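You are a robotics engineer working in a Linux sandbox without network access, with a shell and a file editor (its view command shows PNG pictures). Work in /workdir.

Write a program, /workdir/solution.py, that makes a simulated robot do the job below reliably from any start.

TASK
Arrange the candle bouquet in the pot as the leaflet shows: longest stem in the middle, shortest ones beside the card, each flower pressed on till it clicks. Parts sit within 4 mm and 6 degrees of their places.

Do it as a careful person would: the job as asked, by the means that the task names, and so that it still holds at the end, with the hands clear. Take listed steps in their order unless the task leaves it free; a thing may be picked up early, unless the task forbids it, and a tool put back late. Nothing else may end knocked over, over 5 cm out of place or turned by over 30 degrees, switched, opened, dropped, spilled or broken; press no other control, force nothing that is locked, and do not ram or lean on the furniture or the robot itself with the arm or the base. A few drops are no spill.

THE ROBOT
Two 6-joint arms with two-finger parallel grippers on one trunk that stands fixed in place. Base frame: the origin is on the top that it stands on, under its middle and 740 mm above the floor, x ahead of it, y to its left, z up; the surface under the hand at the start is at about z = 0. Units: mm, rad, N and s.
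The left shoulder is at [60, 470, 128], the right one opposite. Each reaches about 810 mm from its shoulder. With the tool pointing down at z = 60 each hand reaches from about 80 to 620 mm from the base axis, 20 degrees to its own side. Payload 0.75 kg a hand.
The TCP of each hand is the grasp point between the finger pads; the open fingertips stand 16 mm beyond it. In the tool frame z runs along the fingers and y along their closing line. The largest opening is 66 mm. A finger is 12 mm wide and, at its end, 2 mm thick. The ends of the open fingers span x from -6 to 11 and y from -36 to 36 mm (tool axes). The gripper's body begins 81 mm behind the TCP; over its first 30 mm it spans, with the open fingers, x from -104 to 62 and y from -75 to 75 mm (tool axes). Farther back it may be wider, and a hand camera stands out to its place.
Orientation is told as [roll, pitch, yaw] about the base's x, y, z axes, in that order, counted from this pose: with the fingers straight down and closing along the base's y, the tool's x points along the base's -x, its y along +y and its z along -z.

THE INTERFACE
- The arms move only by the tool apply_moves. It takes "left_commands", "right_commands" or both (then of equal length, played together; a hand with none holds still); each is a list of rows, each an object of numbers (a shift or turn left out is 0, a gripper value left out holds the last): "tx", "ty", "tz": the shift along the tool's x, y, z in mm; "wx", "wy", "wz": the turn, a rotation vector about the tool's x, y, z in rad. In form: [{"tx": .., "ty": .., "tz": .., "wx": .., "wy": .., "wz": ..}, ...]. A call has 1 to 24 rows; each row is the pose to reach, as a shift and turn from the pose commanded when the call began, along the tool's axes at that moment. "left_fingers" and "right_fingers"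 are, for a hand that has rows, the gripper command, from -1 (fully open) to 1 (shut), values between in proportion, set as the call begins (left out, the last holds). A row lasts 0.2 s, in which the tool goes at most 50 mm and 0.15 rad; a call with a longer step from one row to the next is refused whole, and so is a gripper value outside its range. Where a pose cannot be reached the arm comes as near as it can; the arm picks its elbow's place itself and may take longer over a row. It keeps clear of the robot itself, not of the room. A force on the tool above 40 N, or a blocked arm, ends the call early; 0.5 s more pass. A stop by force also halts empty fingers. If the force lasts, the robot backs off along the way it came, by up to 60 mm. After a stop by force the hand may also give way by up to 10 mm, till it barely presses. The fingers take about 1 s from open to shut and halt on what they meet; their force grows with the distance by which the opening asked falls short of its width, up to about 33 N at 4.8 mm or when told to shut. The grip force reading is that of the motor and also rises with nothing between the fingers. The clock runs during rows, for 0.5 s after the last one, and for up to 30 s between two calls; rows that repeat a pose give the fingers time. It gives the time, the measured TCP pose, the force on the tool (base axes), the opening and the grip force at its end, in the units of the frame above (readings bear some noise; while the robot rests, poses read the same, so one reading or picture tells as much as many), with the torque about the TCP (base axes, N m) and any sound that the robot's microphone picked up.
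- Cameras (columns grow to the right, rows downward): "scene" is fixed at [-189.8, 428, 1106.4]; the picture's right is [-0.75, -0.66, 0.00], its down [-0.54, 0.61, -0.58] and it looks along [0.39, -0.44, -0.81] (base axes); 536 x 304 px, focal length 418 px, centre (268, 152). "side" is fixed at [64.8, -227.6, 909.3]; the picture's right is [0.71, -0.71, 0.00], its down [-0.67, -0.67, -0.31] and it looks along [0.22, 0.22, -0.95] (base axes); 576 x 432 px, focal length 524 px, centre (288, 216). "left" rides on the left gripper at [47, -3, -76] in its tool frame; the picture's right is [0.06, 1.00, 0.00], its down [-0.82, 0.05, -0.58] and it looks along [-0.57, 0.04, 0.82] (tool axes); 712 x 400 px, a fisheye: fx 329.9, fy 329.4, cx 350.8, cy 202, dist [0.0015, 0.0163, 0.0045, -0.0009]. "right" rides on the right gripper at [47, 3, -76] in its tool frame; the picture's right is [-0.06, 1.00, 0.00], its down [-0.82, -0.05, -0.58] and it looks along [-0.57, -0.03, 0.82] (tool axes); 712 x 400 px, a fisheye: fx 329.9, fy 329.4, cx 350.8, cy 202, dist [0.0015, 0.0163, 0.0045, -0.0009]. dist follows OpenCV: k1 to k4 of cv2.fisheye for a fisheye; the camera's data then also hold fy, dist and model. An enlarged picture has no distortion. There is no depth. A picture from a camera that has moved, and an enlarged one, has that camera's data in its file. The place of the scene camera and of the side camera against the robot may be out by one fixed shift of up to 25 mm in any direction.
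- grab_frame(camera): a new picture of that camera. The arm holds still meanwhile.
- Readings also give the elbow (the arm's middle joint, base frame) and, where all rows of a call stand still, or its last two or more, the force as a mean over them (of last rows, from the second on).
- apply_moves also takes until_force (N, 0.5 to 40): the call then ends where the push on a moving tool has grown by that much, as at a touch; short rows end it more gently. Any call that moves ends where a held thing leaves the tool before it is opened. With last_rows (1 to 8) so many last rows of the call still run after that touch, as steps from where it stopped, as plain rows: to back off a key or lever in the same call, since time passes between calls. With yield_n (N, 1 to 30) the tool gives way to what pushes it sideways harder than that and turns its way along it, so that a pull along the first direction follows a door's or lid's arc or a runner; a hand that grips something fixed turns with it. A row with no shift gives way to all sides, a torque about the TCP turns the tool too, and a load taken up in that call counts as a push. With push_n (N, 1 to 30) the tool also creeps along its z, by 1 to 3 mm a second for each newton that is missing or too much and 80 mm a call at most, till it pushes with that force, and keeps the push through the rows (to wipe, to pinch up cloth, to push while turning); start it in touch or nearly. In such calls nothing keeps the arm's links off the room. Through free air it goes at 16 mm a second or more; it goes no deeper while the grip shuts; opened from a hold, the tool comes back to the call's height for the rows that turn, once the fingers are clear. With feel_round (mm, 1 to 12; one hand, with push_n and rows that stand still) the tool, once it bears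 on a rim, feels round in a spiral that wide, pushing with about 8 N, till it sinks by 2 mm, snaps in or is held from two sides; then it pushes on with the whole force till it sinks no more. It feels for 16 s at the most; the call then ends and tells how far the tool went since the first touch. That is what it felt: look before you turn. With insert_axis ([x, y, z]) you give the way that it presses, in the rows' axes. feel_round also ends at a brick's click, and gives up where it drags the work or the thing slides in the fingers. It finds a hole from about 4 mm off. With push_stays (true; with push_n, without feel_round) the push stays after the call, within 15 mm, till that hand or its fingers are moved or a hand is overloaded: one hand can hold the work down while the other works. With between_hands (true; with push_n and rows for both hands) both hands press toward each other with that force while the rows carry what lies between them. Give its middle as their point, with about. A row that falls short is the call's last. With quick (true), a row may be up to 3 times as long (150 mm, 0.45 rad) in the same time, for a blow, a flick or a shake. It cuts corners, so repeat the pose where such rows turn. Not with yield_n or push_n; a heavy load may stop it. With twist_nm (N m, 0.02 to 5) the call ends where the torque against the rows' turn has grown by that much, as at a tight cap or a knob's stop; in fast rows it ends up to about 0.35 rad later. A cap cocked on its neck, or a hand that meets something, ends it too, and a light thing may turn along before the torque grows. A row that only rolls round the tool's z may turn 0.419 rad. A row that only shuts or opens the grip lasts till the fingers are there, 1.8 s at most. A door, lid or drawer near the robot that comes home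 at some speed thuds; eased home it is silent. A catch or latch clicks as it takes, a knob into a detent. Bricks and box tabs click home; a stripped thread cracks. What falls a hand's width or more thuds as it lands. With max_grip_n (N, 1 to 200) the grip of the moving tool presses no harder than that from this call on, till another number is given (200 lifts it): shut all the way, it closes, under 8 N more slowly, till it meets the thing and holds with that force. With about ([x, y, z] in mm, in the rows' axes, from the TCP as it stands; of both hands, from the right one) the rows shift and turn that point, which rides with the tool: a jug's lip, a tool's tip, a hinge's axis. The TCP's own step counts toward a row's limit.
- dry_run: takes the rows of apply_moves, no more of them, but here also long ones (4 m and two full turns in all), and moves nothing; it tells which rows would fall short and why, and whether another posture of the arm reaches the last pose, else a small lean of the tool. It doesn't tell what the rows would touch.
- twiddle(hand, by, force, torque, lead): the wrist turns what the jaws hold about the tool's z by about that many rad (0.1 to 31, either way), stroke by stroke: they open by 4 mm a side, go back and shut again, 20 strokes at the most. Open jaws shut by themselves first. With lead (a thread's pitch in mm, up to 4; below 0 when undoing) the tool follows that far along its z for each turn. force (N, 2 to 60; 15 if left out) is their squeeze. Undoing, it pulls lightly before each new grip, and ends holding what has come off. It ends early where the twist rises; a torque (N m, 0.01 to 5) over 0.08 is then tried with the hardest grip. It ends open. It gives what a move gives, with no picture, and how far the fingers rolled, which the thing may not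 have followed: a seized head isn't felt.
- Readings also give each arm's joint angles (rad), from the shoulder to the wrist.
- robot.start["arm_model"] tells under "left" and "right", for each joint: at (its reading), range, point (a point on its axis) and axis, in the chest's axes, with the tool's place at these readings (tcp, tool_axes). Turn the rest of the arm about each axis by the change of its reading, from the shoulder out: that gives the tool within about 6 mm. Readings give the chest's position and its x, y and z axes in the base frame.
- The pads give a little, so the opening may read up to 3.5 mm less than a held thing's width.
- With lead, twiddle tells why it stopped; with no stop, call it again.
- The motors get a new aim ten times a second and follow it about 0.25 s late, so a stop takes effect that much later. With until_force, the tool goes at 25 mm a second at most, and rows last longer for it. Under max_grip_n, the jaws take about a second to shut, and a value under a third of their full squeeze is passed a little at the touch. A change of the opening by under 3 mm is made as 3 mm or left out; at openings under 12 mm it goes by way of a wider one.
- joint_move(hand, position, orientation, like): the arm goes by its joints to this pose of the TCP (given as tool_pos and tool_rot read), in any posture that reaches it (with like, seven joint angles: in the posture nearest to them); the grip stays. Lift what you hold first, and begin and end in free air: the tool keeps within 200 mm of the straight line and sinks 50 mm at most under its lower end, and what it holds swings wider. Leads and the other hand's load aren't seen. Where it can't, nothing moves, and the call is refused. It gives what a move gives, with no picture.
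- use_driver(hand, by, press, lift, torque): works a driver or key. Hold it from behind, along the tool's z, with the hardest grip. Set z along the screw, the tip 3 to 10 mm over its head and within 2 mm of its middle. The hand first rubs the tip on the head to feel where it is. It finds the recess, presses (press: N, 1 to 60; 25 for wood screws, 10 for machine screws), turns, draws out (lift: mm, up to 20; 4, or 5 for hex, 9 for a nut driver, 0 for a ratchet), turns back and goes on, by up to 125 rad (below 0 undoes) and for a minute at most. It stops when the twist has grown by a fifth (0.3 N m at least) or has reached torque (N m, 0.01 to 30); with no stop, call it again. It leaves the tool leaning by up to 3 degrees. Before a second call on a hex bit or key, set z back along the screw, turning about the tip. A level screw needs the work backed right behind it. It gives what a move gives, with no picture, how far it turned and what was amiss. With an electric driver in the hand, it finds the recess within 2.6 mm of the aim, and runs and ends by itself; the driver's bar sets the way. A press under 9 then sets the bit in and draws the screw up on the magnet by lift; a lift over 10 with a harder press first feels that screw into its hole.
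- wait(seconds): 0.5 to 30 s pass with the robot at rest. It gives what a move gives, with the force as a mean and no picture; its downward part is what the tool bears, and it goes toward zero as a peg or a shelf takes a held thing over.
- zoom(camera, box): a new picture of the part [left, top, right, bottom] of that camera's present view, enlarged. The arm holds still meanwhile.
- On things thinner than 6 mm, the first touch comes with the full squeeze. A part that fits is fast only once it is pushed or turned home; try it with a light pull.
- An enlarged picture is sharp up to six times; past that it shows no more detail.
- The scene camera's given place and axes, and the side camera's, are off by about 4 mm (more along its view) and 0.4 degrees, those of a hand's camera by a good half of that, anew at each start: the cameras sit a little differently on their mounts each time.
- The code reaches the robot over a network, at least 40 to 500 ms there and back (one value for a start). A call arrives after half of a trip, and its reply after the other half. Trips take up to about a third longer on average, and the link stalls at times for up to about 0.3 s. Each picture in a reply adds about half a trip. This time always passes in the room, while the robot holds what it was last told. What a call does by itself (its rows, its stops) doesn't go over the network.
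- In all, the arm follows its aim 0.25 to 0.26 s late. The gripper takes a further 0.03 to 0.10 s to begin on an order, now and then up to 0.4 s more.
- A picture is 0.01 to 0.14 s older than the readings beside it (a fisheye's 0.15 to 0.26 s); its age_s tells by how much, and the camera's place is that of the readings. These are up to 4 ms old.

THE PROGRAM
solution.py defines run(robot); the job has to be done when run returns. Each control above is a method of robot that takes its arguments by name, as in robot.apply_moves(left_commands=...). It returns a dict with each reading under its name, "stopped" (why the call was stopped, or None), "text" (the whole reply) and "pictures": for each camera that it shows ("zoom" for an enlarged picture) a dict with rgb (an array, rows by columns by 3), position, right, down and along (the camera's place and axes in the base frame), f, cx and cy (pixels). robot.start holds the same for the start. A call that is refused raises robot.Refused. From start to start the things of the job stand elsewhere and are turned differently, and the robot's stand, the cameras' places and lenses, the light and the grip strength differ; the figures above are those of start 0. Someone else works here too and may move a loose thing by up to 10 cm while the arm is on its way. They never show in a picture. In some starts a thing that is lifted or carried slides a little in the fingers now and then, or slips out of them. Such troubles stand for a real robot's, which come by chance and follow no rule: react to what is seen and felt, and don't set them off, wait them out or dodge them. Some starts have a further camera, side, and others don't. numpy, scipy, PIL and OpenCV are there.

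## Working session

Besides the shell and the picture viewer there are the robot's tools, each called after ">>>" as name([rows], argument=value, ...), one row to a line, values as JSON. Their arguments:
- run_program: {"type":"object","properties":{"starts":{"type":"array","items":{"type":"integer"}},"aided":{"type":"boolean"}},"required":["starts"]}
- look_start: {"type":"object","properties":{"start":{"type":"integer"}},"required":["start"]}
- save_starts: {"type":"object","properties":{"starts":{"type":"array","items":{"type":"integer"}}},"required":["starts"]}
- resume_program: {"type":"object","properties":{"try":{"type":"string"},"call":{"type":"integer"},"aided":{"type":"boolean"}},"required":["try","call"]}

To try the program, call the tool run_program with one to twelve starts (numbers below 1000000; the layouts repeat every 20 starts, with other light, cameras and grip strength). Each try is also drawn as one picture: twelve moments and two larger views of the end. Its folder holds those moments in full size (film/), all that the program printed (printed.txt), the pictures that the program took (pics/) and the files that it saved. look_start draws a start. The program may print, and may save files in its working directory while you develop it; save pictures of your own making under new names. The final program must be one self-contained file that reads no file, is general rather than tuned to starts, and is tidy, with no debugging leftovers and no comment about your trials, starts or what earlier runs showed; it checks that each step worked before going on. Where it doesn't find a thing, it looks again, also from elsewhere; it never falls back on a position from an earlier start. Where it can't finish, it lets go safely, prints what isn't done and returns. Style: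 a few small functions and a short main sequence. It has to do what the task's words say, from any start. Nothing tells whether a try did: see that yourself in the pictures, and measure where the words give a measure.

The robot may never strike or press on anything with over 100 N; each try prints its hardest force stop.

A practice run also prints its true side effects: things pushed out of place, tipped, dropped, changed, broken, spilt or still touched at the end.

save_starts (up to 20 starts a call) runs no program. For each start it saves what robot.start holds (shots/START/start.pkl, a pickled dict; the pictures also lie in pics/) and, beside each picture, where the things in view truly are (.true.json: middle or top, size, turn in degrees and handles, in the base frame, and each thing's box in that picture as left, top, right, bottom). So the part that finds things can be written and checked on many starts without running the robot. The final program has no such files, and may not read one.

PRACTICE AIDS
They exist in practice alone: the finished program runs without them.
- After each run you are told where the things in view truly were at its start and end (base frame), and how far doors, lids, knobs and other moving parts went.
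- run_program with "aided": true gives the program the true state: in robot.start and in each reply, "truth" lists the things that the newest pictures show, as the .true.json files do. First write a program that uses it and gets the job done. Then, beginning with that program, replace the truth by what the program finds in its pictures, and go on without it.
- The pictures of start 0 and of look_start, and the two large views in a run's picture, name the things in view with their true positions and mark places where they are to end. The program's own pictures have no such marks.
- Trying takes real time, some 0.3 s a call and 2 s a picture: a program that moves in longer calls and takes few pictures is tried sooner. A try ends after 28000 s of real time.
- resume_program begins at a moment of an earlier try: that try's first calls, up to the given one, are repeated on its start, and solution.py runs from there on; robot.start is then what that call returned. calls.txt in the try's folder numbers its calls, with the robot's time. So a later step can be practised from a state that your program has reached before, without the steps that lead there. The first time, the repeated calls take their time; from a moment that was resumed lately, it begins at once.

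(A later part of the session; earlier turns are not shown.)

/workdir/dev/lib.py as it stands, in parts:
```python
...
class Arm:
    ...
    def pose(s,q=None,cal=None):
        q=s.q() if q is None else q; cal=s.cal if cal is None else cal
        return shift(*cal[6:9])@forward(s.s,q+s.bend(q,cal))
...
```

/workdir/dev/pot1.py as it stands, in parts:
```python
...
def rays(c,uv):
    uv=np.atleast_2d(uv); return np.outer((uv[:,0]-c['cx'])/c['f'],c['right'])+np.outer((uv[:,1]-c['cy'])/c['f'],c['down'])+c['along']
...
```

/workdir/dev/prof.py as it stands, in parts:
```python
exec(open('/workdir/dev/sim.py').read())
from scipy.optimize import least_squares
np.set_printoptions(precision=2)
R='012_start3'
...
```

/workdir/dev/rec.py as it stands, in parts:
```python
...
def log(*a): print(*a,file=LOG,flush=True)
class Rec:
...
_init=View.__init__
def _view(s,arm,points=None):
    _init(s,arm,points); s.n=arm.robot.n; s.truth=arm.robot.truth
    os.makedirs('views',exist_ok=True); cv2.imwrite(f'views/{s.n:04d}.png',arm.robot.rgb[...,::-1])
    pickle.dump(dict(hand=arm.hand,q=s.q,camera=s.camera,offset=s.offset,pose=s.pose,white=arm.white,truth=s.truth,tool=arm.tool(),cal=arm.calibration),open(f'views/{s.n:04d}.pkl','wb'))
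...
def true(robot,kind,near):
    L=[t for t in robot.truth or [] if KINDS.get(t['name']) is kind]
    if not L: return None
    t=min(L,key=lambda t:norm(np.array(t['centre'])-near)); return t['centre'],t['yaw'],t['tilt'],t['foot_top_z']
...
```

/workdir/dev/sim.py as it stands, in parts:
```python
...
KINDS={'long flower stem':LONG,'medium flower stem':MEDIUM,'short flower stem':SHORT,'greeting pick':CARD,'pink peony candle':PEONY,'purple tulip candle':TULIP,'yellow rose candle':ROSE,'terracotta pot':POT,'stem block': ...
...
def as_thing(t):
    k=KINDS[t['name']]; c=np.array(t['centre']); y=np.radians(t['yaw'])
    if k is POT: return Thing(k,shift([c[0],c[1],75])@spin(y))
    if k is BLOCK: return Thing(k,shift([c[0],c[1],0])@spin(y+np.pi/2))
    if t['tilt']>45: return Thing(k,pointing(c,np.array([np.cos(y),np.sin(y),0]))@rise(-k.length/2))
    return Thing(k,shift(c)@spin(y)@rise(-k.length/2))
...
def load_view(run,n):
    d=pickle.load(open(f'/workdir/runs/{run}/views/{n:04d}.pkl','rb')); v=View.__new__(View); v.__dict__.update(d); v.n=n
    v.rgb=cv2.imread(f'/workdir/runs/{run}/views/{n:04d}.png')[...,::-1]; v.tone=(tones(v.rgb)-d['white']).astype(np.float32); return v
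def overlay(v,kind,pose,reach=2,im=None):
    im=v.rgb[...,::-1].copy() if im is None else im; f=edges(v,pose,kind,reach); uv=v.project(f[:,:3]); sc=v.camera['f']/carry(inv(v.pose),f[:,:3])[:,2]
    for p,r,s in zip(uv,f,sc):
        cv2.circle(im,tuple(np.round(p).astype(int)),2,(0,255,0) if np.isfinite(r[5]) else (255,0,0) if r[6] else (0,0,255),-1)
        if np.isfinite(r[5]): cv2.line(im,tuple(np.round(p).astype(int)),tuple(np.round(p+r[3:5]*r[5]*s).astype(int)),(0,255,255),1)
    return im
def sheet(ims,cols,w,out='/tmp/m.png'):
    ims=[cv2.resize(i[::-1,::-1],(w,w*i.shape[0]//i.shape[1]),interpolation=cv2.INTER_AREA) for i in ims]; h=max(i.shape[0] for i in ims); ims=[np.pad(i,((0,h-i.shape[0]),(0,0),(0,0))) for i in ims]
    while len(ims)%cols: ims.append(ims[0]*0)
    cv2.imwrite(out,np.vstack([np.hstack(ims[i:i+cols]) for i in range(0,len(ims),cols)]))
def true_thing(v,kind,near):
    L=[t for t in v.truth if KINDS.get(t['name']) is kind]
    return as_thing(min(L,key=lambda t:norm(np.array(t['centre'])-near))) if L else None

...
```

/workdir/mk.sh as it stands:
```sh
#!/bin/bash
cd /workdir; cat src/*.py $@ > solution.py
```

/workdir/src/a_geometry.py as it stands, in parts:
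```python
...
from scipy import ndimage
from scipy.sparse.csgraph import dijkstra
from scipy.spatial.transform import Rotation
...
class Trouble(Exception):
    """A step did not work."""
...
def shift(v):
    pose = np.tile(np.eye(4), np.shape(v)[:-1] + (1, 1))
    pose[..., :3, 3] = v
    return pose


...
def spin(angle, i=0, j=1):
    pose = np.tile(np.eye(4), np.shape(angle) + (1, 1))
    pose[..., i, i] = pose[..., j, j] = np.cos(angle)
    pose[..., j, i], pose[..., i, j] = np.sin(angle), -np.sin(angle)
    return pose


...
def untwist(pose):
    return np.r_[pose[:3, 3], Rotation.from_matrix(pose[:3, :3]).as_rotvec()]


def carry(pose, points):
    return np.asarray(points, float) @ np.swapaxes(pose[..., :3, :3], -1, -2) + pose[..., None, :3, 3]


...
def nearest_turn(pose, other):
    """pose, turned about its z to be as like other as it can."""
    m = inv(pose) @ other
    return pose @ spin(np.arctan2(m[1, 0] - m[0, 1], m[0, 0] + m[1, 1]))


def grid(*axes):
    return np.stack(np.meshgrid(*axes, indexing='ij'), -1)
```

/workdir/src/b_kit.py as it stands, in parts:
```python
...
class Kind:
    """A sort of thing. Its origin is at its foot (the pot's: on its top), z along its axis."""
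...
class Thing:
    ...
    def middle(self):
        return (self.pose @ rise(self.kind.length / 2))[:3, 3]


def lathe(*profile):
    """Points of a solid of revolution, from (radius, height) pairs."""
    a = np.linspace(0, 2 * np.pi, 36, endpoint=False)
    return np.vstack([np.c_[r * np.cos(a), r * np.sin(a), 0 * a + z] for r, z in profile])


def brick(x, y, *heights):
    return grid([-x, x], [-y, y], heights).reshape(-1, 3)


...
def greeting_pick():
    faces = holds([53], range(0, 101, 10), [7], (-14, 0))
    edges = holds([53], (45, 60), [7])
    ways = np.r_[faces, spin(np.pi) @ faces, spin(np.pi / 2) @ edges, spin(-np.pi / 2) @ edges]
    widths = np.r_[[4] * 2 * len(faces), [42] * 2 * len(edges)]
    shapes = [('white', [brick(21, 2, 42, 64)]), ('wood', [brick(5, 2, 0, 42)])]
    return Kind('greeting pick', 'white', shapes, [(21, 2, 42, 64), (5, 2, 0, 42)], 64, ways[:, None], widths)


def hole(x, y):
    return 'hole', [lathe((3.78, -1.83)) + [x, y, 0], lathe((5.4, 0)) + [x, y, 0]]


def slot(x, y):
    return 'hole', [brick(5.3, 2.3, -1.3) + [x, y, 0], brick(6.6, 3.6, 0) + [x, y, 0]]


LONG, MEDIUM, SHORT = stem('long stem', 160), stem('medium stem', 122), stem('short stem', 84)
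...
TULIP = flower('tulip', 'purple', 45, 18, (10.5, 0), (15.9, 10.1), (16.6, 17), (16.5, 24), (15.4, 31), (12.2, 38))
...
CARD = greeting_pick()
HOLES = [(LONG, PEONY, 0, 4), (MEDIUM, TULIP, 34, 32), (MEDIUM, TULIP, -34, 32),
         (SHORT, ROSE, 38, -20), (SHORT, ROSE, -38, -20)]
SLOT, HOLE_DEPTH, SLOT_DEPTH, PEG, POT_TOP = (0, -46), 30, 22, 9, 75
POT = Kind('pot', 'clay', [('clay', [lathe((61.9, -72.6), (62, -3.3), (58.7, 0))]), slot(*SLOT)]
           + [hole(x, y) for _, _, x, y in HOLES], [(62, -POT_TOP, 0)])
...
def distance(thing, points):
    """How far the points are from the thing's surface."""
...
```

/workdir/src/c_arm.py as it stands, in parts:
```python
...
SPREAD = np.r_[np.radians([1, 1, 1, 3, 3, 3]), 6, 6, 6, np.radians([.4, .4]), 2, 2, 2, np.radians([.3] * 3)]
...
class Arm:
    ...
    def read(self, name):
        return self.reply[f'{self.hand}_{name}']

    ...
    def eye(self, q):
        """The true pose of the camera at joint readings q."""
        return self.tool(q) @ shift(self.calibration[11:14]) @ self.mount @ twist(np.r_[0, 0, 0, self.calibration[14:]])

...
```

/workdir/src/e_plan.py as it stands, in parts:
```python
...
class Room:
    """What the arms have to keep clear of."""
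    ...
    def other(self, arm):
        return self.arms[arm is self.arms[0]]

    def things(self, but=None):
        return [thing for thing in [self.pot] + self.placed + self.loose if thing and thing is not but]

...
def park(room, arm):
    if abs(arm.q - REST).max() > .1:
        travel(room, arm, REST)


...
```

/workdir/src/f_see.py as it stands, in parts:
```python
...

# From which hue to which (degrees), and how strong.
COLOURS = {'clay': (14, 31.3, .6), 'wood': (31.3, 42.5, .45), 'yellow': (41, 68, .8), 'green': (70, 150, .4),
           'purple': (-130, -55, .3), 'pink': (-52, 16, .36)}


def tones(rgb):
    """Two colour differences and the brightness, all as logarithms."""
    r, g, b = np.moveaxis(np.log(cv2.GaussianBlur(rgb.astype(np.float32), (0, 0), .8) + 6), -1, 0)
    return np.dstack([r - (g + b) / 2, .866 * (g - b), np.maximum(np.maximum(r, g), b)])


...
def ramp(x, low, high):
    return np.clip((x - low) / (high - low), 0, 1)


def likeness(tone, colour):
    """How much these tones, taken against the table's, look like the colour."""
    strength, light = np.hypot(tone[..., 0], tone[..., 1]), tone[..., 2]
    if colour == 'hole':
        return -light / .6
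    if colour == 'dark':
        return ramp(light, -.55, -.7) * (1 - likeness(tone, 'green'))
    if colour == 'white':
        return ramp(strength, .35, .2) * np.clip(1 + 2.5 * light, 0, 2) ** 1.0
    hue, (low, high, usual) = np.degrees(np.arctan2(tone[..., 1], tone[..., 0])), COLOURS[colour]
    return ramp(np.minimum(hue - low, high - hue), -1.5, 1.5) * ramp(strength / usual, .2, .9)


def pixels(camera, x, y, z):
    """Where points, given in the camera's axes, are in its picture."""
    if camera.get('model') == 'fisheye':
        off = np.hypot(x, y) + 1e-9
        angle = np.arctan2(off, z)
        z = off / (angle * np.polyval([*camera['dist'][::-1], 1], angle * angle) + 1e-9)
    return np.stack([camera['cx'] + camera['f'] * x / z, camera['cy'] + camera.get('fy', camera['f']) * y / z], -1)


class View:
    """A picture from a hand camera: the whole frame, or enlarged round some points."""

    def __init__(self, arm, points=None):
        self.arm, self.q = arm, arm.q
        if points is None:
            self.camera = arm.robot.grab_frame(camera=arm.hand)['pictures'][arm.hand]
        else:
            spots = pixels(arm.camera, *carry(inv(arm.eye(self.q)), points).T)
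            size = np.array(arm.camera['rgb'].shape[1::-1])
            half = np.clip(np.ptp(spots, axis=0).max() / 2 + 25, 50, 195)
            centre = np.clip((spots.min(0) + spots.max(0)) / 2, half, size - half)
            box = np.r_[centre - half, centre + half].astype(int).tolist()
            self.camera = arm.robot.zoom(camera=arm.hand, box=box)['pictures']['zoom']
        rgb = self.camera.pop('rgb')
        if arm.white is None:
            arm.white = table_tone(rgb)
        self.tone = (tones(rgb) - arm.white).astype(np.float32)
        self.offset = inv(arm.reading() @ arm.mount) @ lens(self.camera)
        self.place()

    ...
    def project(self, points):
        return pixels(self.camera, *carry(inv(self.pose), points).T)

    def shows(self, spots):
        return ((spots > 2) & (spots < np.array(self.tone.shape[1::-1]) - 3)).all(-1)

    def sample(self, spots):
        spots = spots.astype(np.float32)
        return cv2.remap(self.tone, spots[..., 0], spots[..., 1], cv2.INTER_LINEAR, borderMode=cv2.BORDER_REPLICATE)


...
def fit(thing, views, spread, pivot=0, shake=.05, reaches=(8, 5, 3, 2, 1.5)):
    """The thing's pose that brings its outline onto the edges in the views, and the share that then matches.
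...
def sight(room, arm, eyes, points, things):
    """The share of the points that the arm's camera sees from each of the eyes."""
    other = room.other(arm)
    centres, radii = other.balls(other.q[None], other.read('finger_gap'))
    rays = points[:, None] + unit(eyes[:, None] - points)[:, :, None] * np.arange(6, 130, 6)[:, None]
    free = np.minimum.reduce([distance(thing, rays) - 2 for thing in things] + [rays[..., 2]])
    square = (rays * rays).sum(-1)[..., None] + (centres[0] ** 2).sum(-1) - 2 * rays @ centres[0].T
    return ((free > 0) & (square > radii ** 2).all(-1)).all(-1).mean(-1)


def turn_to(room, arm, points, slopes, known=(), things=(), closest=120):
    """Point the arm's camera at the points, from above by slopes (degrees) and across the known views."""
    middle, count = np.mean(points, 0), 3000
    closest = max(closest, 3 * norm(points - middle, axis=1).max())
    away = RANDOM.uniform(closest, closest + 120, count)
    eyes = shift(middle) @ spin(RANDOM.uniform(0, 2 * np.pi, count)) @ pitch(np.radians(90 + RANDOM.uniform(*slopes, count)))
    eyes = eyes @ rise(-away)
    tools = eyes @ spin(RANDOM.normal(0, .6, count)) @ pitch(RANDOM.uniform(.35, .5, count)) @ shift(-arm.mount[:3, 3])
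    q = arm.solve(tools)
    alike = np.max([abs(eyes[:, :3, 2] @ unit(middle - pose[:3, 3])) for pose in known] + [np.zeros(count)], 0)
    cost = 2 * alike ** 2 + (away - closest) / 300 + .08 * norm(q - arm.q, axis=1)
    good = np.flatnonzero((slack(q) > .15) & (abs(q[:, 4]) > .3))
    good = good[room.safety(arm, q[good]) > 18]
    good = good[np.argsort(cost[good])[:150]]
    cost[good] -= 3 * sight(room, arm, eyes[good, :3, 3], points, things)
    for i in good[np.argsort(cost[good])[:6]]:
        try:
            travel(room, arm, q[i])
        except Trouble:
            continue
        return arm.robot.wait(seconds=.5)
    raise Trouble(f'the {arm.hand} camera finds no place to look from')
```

View /tmp/m.png

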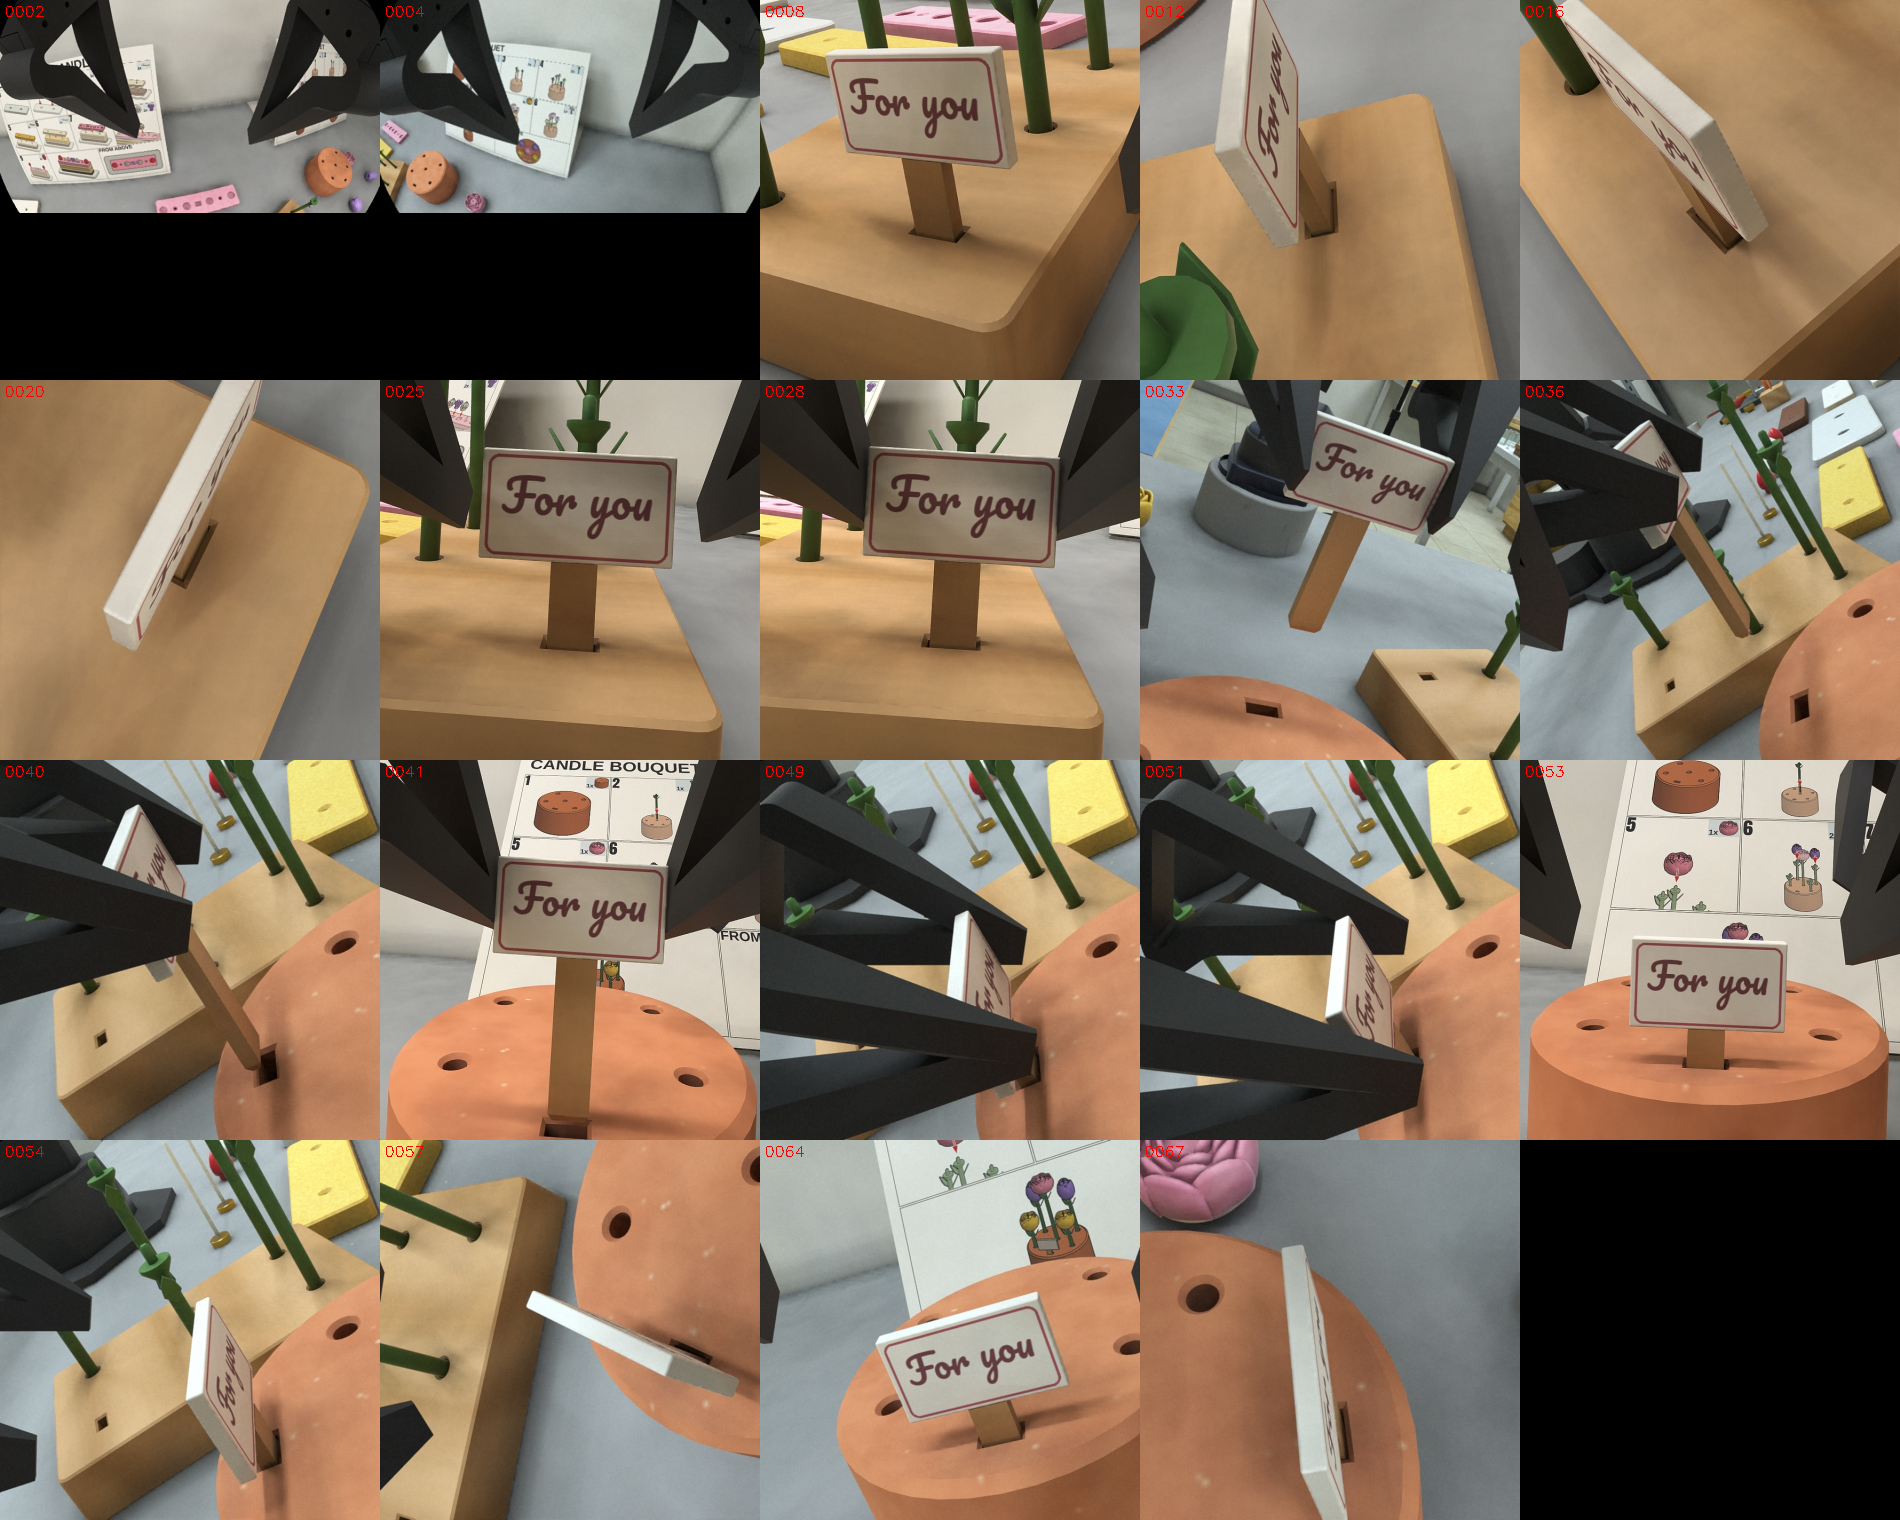

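```bash
cd /workdir
sed -i 's/brick(21, 2, 42, 64)/brick(21, 2, 40, 64)/; s/brick(5, 2, 0, 42)/brick(5, 2, 0, 40)/; s/\[(21, 2, 42, 64), (5, 2, 0, 42)\]/[(21, 2, 40, 64), (5, 2, 0, 40)]/' src/b_kit.py
python3 - <<'E'
exec(open('dev/sim.py').read())
ims=[]
for ns in ((8,12,16,20,25),(33,36),(40,41),(53,54,57,64,67)):
    V=[load_view('013_start3',n) for n in ns]
    t=true_thing(V[0],CARD,0); t.pose=t.pose@spin(np.pi/2)
    p,s=fit(t,V,[3,3,.03,.05],pivot=50,shake=1.)
    print(ns,untwist(inv(t.pose)@p)*[1,1,1,57,57,57],s)
    ims+=[overlay(v,CARD,p) for v in V]
sheet(ims,5,380)
E
```

```text
(8, 12, 16, 20, 25) [-4.1 -1.8  5.3 -0.5  0.   4. ] 0.1092832835808512
(33, 36) [ 2.4 -0.3  0.5 -0.3 -0.6  0.8] 0.2835581034540297
(40, 41) [ 2.  -2.3  4.2 -1.2  0.   0.5] 0.2298803421476131
(53, 54, 57, 64, 67) [-5.5 -0.1 -0.3 -0.1  0.5 -0.9] 0.0663204467951608
```

View /tmp/m.png

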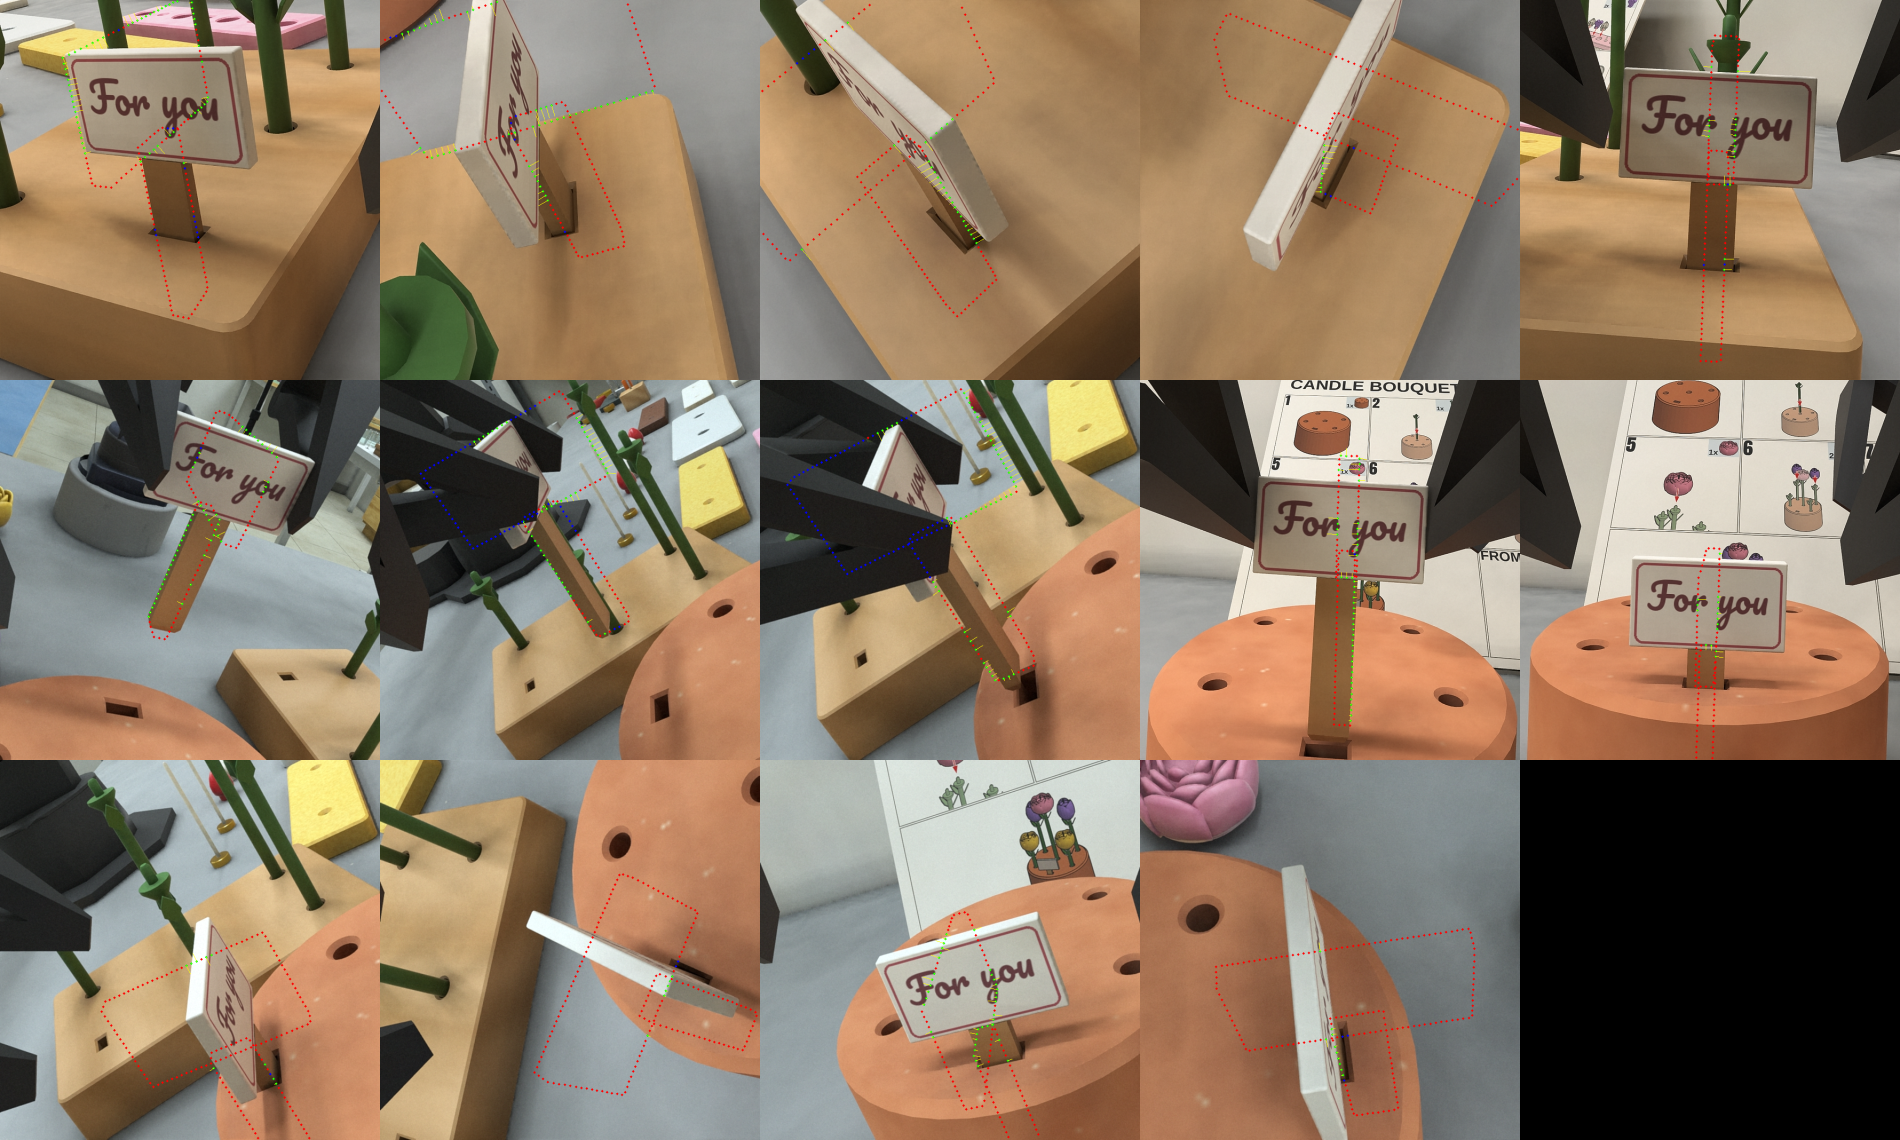

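```bash
cd /workdir && python3 - <<'E'
exec(open('dev/sim.py').read())
ims=[]
for ns in ((8,12,16,20,25),(33,36),(40,41),(53,54,57,64,67)):
    V=[load_view('013_start3',n) for n in ns]
    t=true_thing(V[0],CARD,0)
    p,s=fit(t,V,[3,3,.03,.05],pivot=50,shake=1.)
    print(ns,untwist(inv(t.pose)@p)*[1,1,1,57,57,57],s)
    ims+=[overlay(v,CARD,p) for v in V]
    for v in V: print(v.n, np.round(np.median(v.sample(v.project(carry(p,grid(np.linspace(-15,15,8),[2],[43,60]).reshape(-1,3)))[None])[0],0),2).tolist(), np.round(np.median(v.sample(v.project(carry(p,grid([-2,0,2],[0],[25,28,30]).reshape(-1,3)))[None])[0],0),2).tolist())
sheet(ims,5,380)
E
```

```text
(8, 12, 16, 20, 25) [ 1.5  0.9 -1.   0.3  0.1  0.3] 0.44024752658790656
8 [0.12999999523162842, 0.10000000149011612, -0.07000000029802322] [0.5799999833106995, 0.4099999964237213, -0.550000011920929]
12 [0.07000000029802322, 0.019999999552965164, 0.10000000149011612] [0.5400000214576721, 0.38999998569488525, -0.5]
16 [0.09000000357627869, 0.03999999910593033, 0.10999999940395355] [0.1599999964237213, 0.07000000029802322, 0.05000000074505806]
20 [0.009999999776482582, 0.009999999776482582, 0.2800000011920929] [0.20000000298023224, 0.07000000029802322, -0.1599999964237213]
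25 [0.15000000596046448, 0.10999999940395355, -0.20999999344348907] [0.6000000238418579, 0.41999998688697815, -0.5799999833106995]
(33, 36) [-2.2 -0.6 -0.6  0.   0.1  0.3] 0.6232597909464642
33 [0.14000000059604645, 0.07999999821186066, -0.14000000059604645] [0.5600000023841858, 0.33000001311302185, -0.23999999463558197]
36 [0.12999999523162842, 0.07000000029802322, -0.2800000011920929] [0.5, 0.3400000035762787, -0.5699999928474426]
(40, 41) [-0.3 -1.8  0.1 -2.6  0.3  0.3] 0.5152418580416877
40 [0.18000000715255737, 0.07999999821186066, -0.46000000834465027] [0.5199999809265137, 0.33000001311302185, -0.5199999809265137]
41 [0.11999999731779099, 0.09000000357627869, -0.03999999910593033] [0.550000011920929, 0.38999998569488525, -0.2800000011920929]
(53, 54, 57, 64, 67) [-0.   0.2  0.2 -0.6 -0.1  0.1] 0.5123590708528469
53 [0.2199999988079071, 0.029999999329447746, -0.09000000357627869] [0.6299999952316284, 0.3799999952316284, -0.2800000011920929]
54 [0.25, 0.10999999940395355, 0.05000000074505806] [0.6200000047683716, 0.3499999940395355, -0.6600000262260437]
57 [0.2199999988079071, 0.07999999821186066, -0.07999999821186066] [0.12999999523162842, 0.09000000357627869, -0.28999999165534973]
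64 [0.09000000357627869, 0.029999999329447746, 0.10000000149011612] [0.5799999833106995, 0.36000001430511475, -0.30000001192092896]
67 [0.009999999776482582, 0.009999999776482582, 0.20000000298023224] [0.15000000596046448, 0.029999999329447746, -0.07999999821186066]
```

View /tmp/m.png

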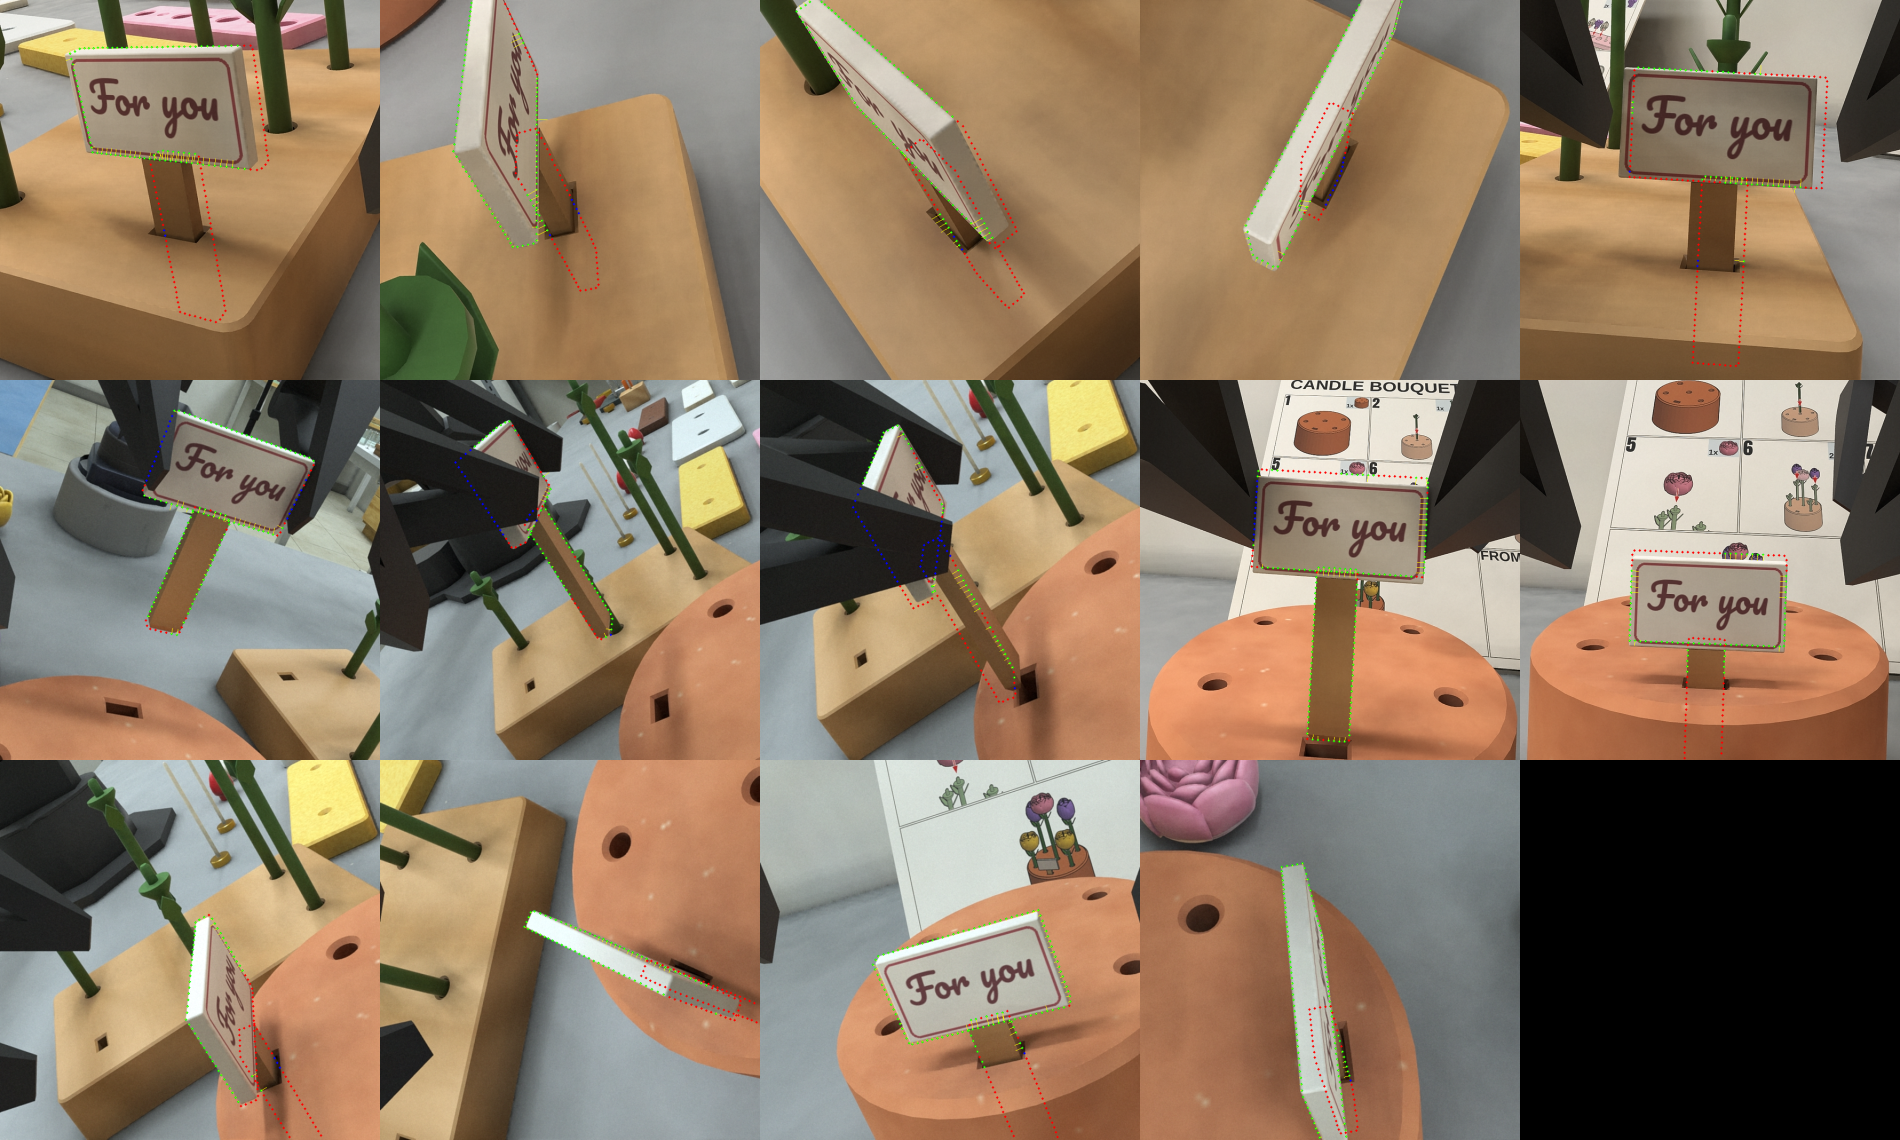

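```bash
cd /workdir && python3 - <<'E'
s=open('src/f_see.py').read()
a=s.index("# From which hue"); b=s.index("def tones")
s=s[:a]+'''# From which hue to which (degrees), and how strong.
COLOURS = {'clay': (14, 31.3, .6), 'wood': (31.3, 42.5, .45), 'yellow': (41, 68, .8), 'green': (70, 150, .4),
           'purple': (-130, -55, .3), 'pink': (-52, 16, .36), 'print': (-20, 22, .3), 'stick': (29, 42, .5)}


'''+s[b:]
a=s.index("def likeness"); b=s.index("def pixels")
s=s[:a]+'''def likeness(tone, colour):
    """How much these tones, taken against the table's, look like the colour."""
    strength, light = np.hypot(tone[..., 0], tone[..., 1]), tone[..., 2]
    if colour == 'hole':
        return -light / .6
    if colour == 'dark':
        return ramp(light, -.55, -.7) * (1 - likeness(tone, 'green'))
    if colour == 'white':
        return np.maximum(ramp(strength, .45, .3) * np.clip(1.2 + 1.5 * light, 0, 2), likeness(tone, 'print'))
    hue, (low, high, usual) = np.degrees(np.arctan2(tone[..., 1], tone[..., 0])), COLOURS[colour]
    shade = np.clip(.6 - 1.5 * light, 0, 1.4) if colour == 'stick' else 1
    return ramp(np.minimum(hue - low, high - hue), -1.5, 1.5) * ramp(strength / usual, .2, .9) * shade


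'''+s[b:]
open('src/f_see.py','w').write(s)
s=open('src/b_kit.py').read()
s=s.replace("('wood', [brick(5, 2, 0, 40)])","('stick', [np.r_[brick(4, 1, 0), brick(5, 2, 1, 40)]])")
s=s.replace("SLOT, HOLE_DEPTH, SLOT_DEPTH, PEG, POT_TOP = (0, -46), 30, 22, 9, 75","SLOT, DEPTH, PEG, POT_TOP = (0, -46), 30, 9, 75")
open('src/b_kit.py','w').write(s)
s=open('src/a_geometry.py').read()
s=s.replace("return np.r_[pose[:3, 3], Rotation.from_matrix(pose[:3, :3]).as_rotvec()]","return np.concatenate([pose[..., :3, 3], Rotation.from_matrix(pose[..., :3, :3]).as_rotvec()], -1)")
s=s.replace("from scipy.sparse","from scipy.optimize import least_squares\nfrom scipy.sparse")
open('src/a_geometry.py','w').write(s)
exec(open('dev/sim.py').read())
ims=[]
for ns in ((8,12,16,20,25),(33,36),(40,41),(53,54,57,64,67)):
    V=[load_view('013_start3',n) for n in ns]
    t=true_thing(V[0],CARD,0)
    p,s=fit(t,V,[3,3,.03,.05],pivot=50,shake=1.)
    print(ns,untwist(inv(t.pose)@p)*[1,1,1,57,57,57],s)
    ims+=[overlay(v,CARD,p) for v in V]
sheet(ims,5,380)
E
cat > src/g_pot.py <<'E'
# ---------------------------------------------------------------- finding the pot, and calibrating on it

SWEEP = {'left': [(230, 150), (380, 170), (330, 20)], 'right': [(380, -50), (330, -210), (140, -120)]}
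TABLE = grid(np.arange(0, 541, 4), np.arange(-360, 361, 4), np.arange(2, 180, 4)).astype(np.float32)


def corners(thing):
    """Points round a thing, to aim a camera at."""
    return carry(thing.pose, np.vstack([lathe((max(half), z0), (max(half), z1))[::9] for *half, z0, z1 in thing.kind.solids]))


def sweep(room):
    """Whole frames of the table from above, from many sides."""
    views = []
    for arm in room.arms:
        park(room, room.other(arm))
        for x, y in SWEEP[arm.hand]:
            for slopes in (45, 60), (60, 85):
                turn_to(room, arm, np.array([[x, y, 40]]), slopes, [view.pose for view in views[-2:]], closest=270)
                views.append(View(arm))
    park(room, arm)
    return views


def place_pot(room, views):
    """Put the pot where most views show clay."""
    points = TABLE[:, :, 13]
    votes = sum(likeness(view.sample(spots), 'clay') * view.shows(spots)
                for view in views for spots in [view.project(points.reshape(-1, 3)).reshape(*points.shape[:2], 2)])
    votes = ndimage.gaussian_filter(votes, 8)
    if votes.max() < 2:
        raise Trouble('the pot is not to be seen')
    room.pot = Thing(POT, shift([*points.reshape(-1, 3)[votes.argmax(), :2], POT_TOP]))


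def sight_pot(room, view):
    """The pot's pose as this one view has it, or None."""
    pose, _ = fit(Thing(POT_BODY, room.pot.pose), [view], [30, 30, .05, 0.01], -30, reaches=(60, 40, 25, 15, 8, 5, 3))
    turns = pose @ spin(np.radians(np.arange(0, 360, 3)))
    holes = carry(turns, [[x, y, -1] for *_, x, y in HOLES + [SLOT]])
    light = cv2.blur(view.sample(view.project(holes.reshape(-1, 3)).reshape(len(turns), -1, 2))[..., 2], (1, 3))
    pose, match = fit(Thing(POT, turns[light.clip(-.7, 0).sum(1).argmin()]), [view], [9, 9, .1, .1], reaches=(6, 4, 3, 2, 1.5))
    return pose if match > .6 else None


def adjust(room, sightings):
    """Fit the pot's place and both arms' calibrations to all sightings of the pot."""
    def misfit(x):
        room.pot.pose = shift([*x[:2], POT_TOP]) @ spin(x[2])
        gaps = [x[3:]]
        for arm, values in zip(room.arms, x[3:].reshape(2, -1)):
            arm.calibration = values * SPREAD
            if sightings[arm]:
                q, seen = map(np.array, zip(*sightings[arm]))
                gaps += list(untwist(inv(room.pot.pose) @ arm.eye(q) @ seen) / np.repeat([.7, .0035], 3))
        return np.concatenate(gaps)

    start = np.r_[untwist(room.pot.pose)[[0, 1, 5]], np.ravel([arm.calibration / SPREAD for arm in room.arms])]
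    misfit(least_squares(misfit, start, loss='soft_l1', f_scale=2, ftol=1e-4).x)


def calibrate(room, sightings, slopes, count):
    """Add count sightings of the pot for each arm."""
    for arm in room.arms:
        park(room, room.other(arm))
        wanted = len(sightings[arm]) + count
        for _ in range(3 * count):
            known = [arm.eye(q) for q, _ in sightings[arm]]
            turn_to(room, arm, corners(room.pot), slopes, known, room.things(but=room.pot), closest=150, roll=1.)
            view = View(arm, corners(room.pot), 25 if known else 70)
            pose = sight_pot(room, view)
            if pose is not None:
                if not any(sightings.values()):
                    room.pot.pose = nearest_turn(room.pot.pose, pose)
                sightings[arm].append((view.q, view.offset @ inv(view.pose) @ pose))
                adjust(room, sightings)
            if len(sightings[arm]) == wanted:
                break
        else:
            raise Trouble(f'the {arm.hand} camera does not make out the pot')


E
python3 - <<'E'
s=open('/workdir/src/b_kit.py').read()
a=s.index("POT = Kind("); b=s.index("BLOCK = ")
s=s[:a]+'''POT_BODY = Kind('pot', 'clay', [('clay', [lathe((61.9, -72.6), (62, -3.3), (58.7, 0))])], [(62, -POT_TOP, 0)])
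POT = Kind('pot', 'clay', POT_BODY.shapes + [slot(*SLOT)] + [hole(x, y) for *_, x, y in HOLES], POT_BODY.solids)
'''+s[b:]
open('/workdir/src/b_kit.py','w').write(s)
s=open('/workdir/src/f_see.py').read()
s=s.replace("def __init__(self, arm, points=None):","def __init__(self, arm, points=None, border=25):").replace("/ 2 + 25, 50, 195)","/ 2 + border, 50, 195)")
s=s.replace("things=(), closest=120):","things=(), closest=120, roll=.6):").replace("RANDOM.normal(0, .6, count)","RANDOM.normal(0, roll, count)")
s=s.replace("closest = max(closest, 3 * norm(","closest = max(closest, 2.2 * norm(")
s=s.replace("""    free = np.minimum.reduce([distance(thing, rays) - 2 for thing in things] + [rays[..., 2]])""","""    free = np.minimum.reduce([distance(thing, rays) - 2 for thing in things] + [rays[..., 2] + 3])""")
open('/workdir/src/f_see.py','w').write(s)
s=open('/workdir/dev/rec.py').read()
s=s.replace("def _view(s,arm,points=None):\n    _init(s,arm,points)","def _view(s,arm,*a,**k):\n    _init(s,arm,*a,**k)")
s=s.replace("cv2.imwrite(f'views/{s.n:04d}.png',arm.robot.rgb[...,::-1])","cv2.imwrite(f'views/{s.n:04d}.png',arm.robot.rgb[...,::-1],[cv2.IMWRITE_PNG_COMPRESSION,1])")
open('/workdir/dev/rec.py','w').write(s)
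E
cat > dev/t2.py <<'E'
def run(robot):
    robot=Rec(robot); room=Room(robot); t0=time.process_time()
    views=sweep(room); log('sweep',[v.n for v in views],robot.last['time_s'],time.process_time()-t0)
    place_pot(room,views); log('pot',room.pot.pose[:3,3],true(robot,POT,0))
    S={a:[] for a in room.arms}
    _sp=sight_pot
    def sp(room,view):
        p=_sp(room,view); log(view.n,view.arm.hand,view.pose[:3,3],None if p is None else untwist(inv(room.pot.pose)@p)*[1,1,1,57,57,57]); return p
    globals()['sight_pot']=sp
    try: calibrate(room,S,(35,80),6)
    except Trouble as e: log(e)
    log('pot',untwist(room.pot.pose)*[1,1,1,57.3,57.3,57.3],true(robot,POT,0),robot.last['time_s'],time.process_time()-t0)
    pickle.dump(dict(cal={a.hand:a.calibration for a in room.arms},pot=room.pot.pose,sweep=[v.n for v in views],S={a.hand:S[a] for a in S}),open('state.pkl','wb'))
    T=[]
    for v in views: T+=[t for t in v.truth if not any(t['name']==o['name'] and t['centre']==o['centre'] for o in T)]
    room.loose=[as_thing(t) for t in T if t['name'] in KINDS and KINDS[t['name']] is not POT]; room.unseen=-3
    room.far=max(t.middle[0]+t.kind.solids[0][0] for t in room.things())+10; room.left=max(t.middle[1] for t in room.things())+85
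    try: calibrate(room,S,(15,40),3)
    except Trouble as e: log(e)
    log('pot',untwist(room.pot.pose)*[1,1,1,57.3,57.3,57.3],true(robot,POT,0),robot.last['time_s'],time.process_time()-t0)
    pickle.dump(dict(cal={a.hand:a.calibration for a in room.arms},pot=room.pot.pose,sweep=[v.n for v in views],S={a.hand:S[a] for a in S}),open('state2.pkl','wb'))
    for t in room.loose:
        if t.kind in (TULIP,CARD) or t is [u for u in room.loose if u.kind is MEDIUM][0]:
            arm=room.arms[int(t.middle[1]<0)]; park(room,room.other(arm)); known=[]
            for sl in((20,40),(20,40),(40,60)):
                turn_to(room,arm,corners(t),sl,known,room.things(t)); v=View(arm,corners(t)); known.append(v.pose); log(v.n,t.kind.name,true(robot,t.kind,t.middle))
E
./mk.sh dev/rec.py dev/t2.py
```

```text
(8, 12, 16, 20, 25) [ 0.1  0.2 -0.7 -0.2  0.   0.1] 0.5744940112412626
(33, 36) [-2.3 -0.9 -0.6 -0.3  0.4 -0.1] 0.8018883970507549
(40, 41) [-0.9  0.1 -0.8 -0.4  0.4 -0.1] 0.5716011244060019
(53, 54, 57, 64, 67) [-0.2  0.3 -0.1 -0.4 -0.1 -0.1] 0.6154370781125977
```

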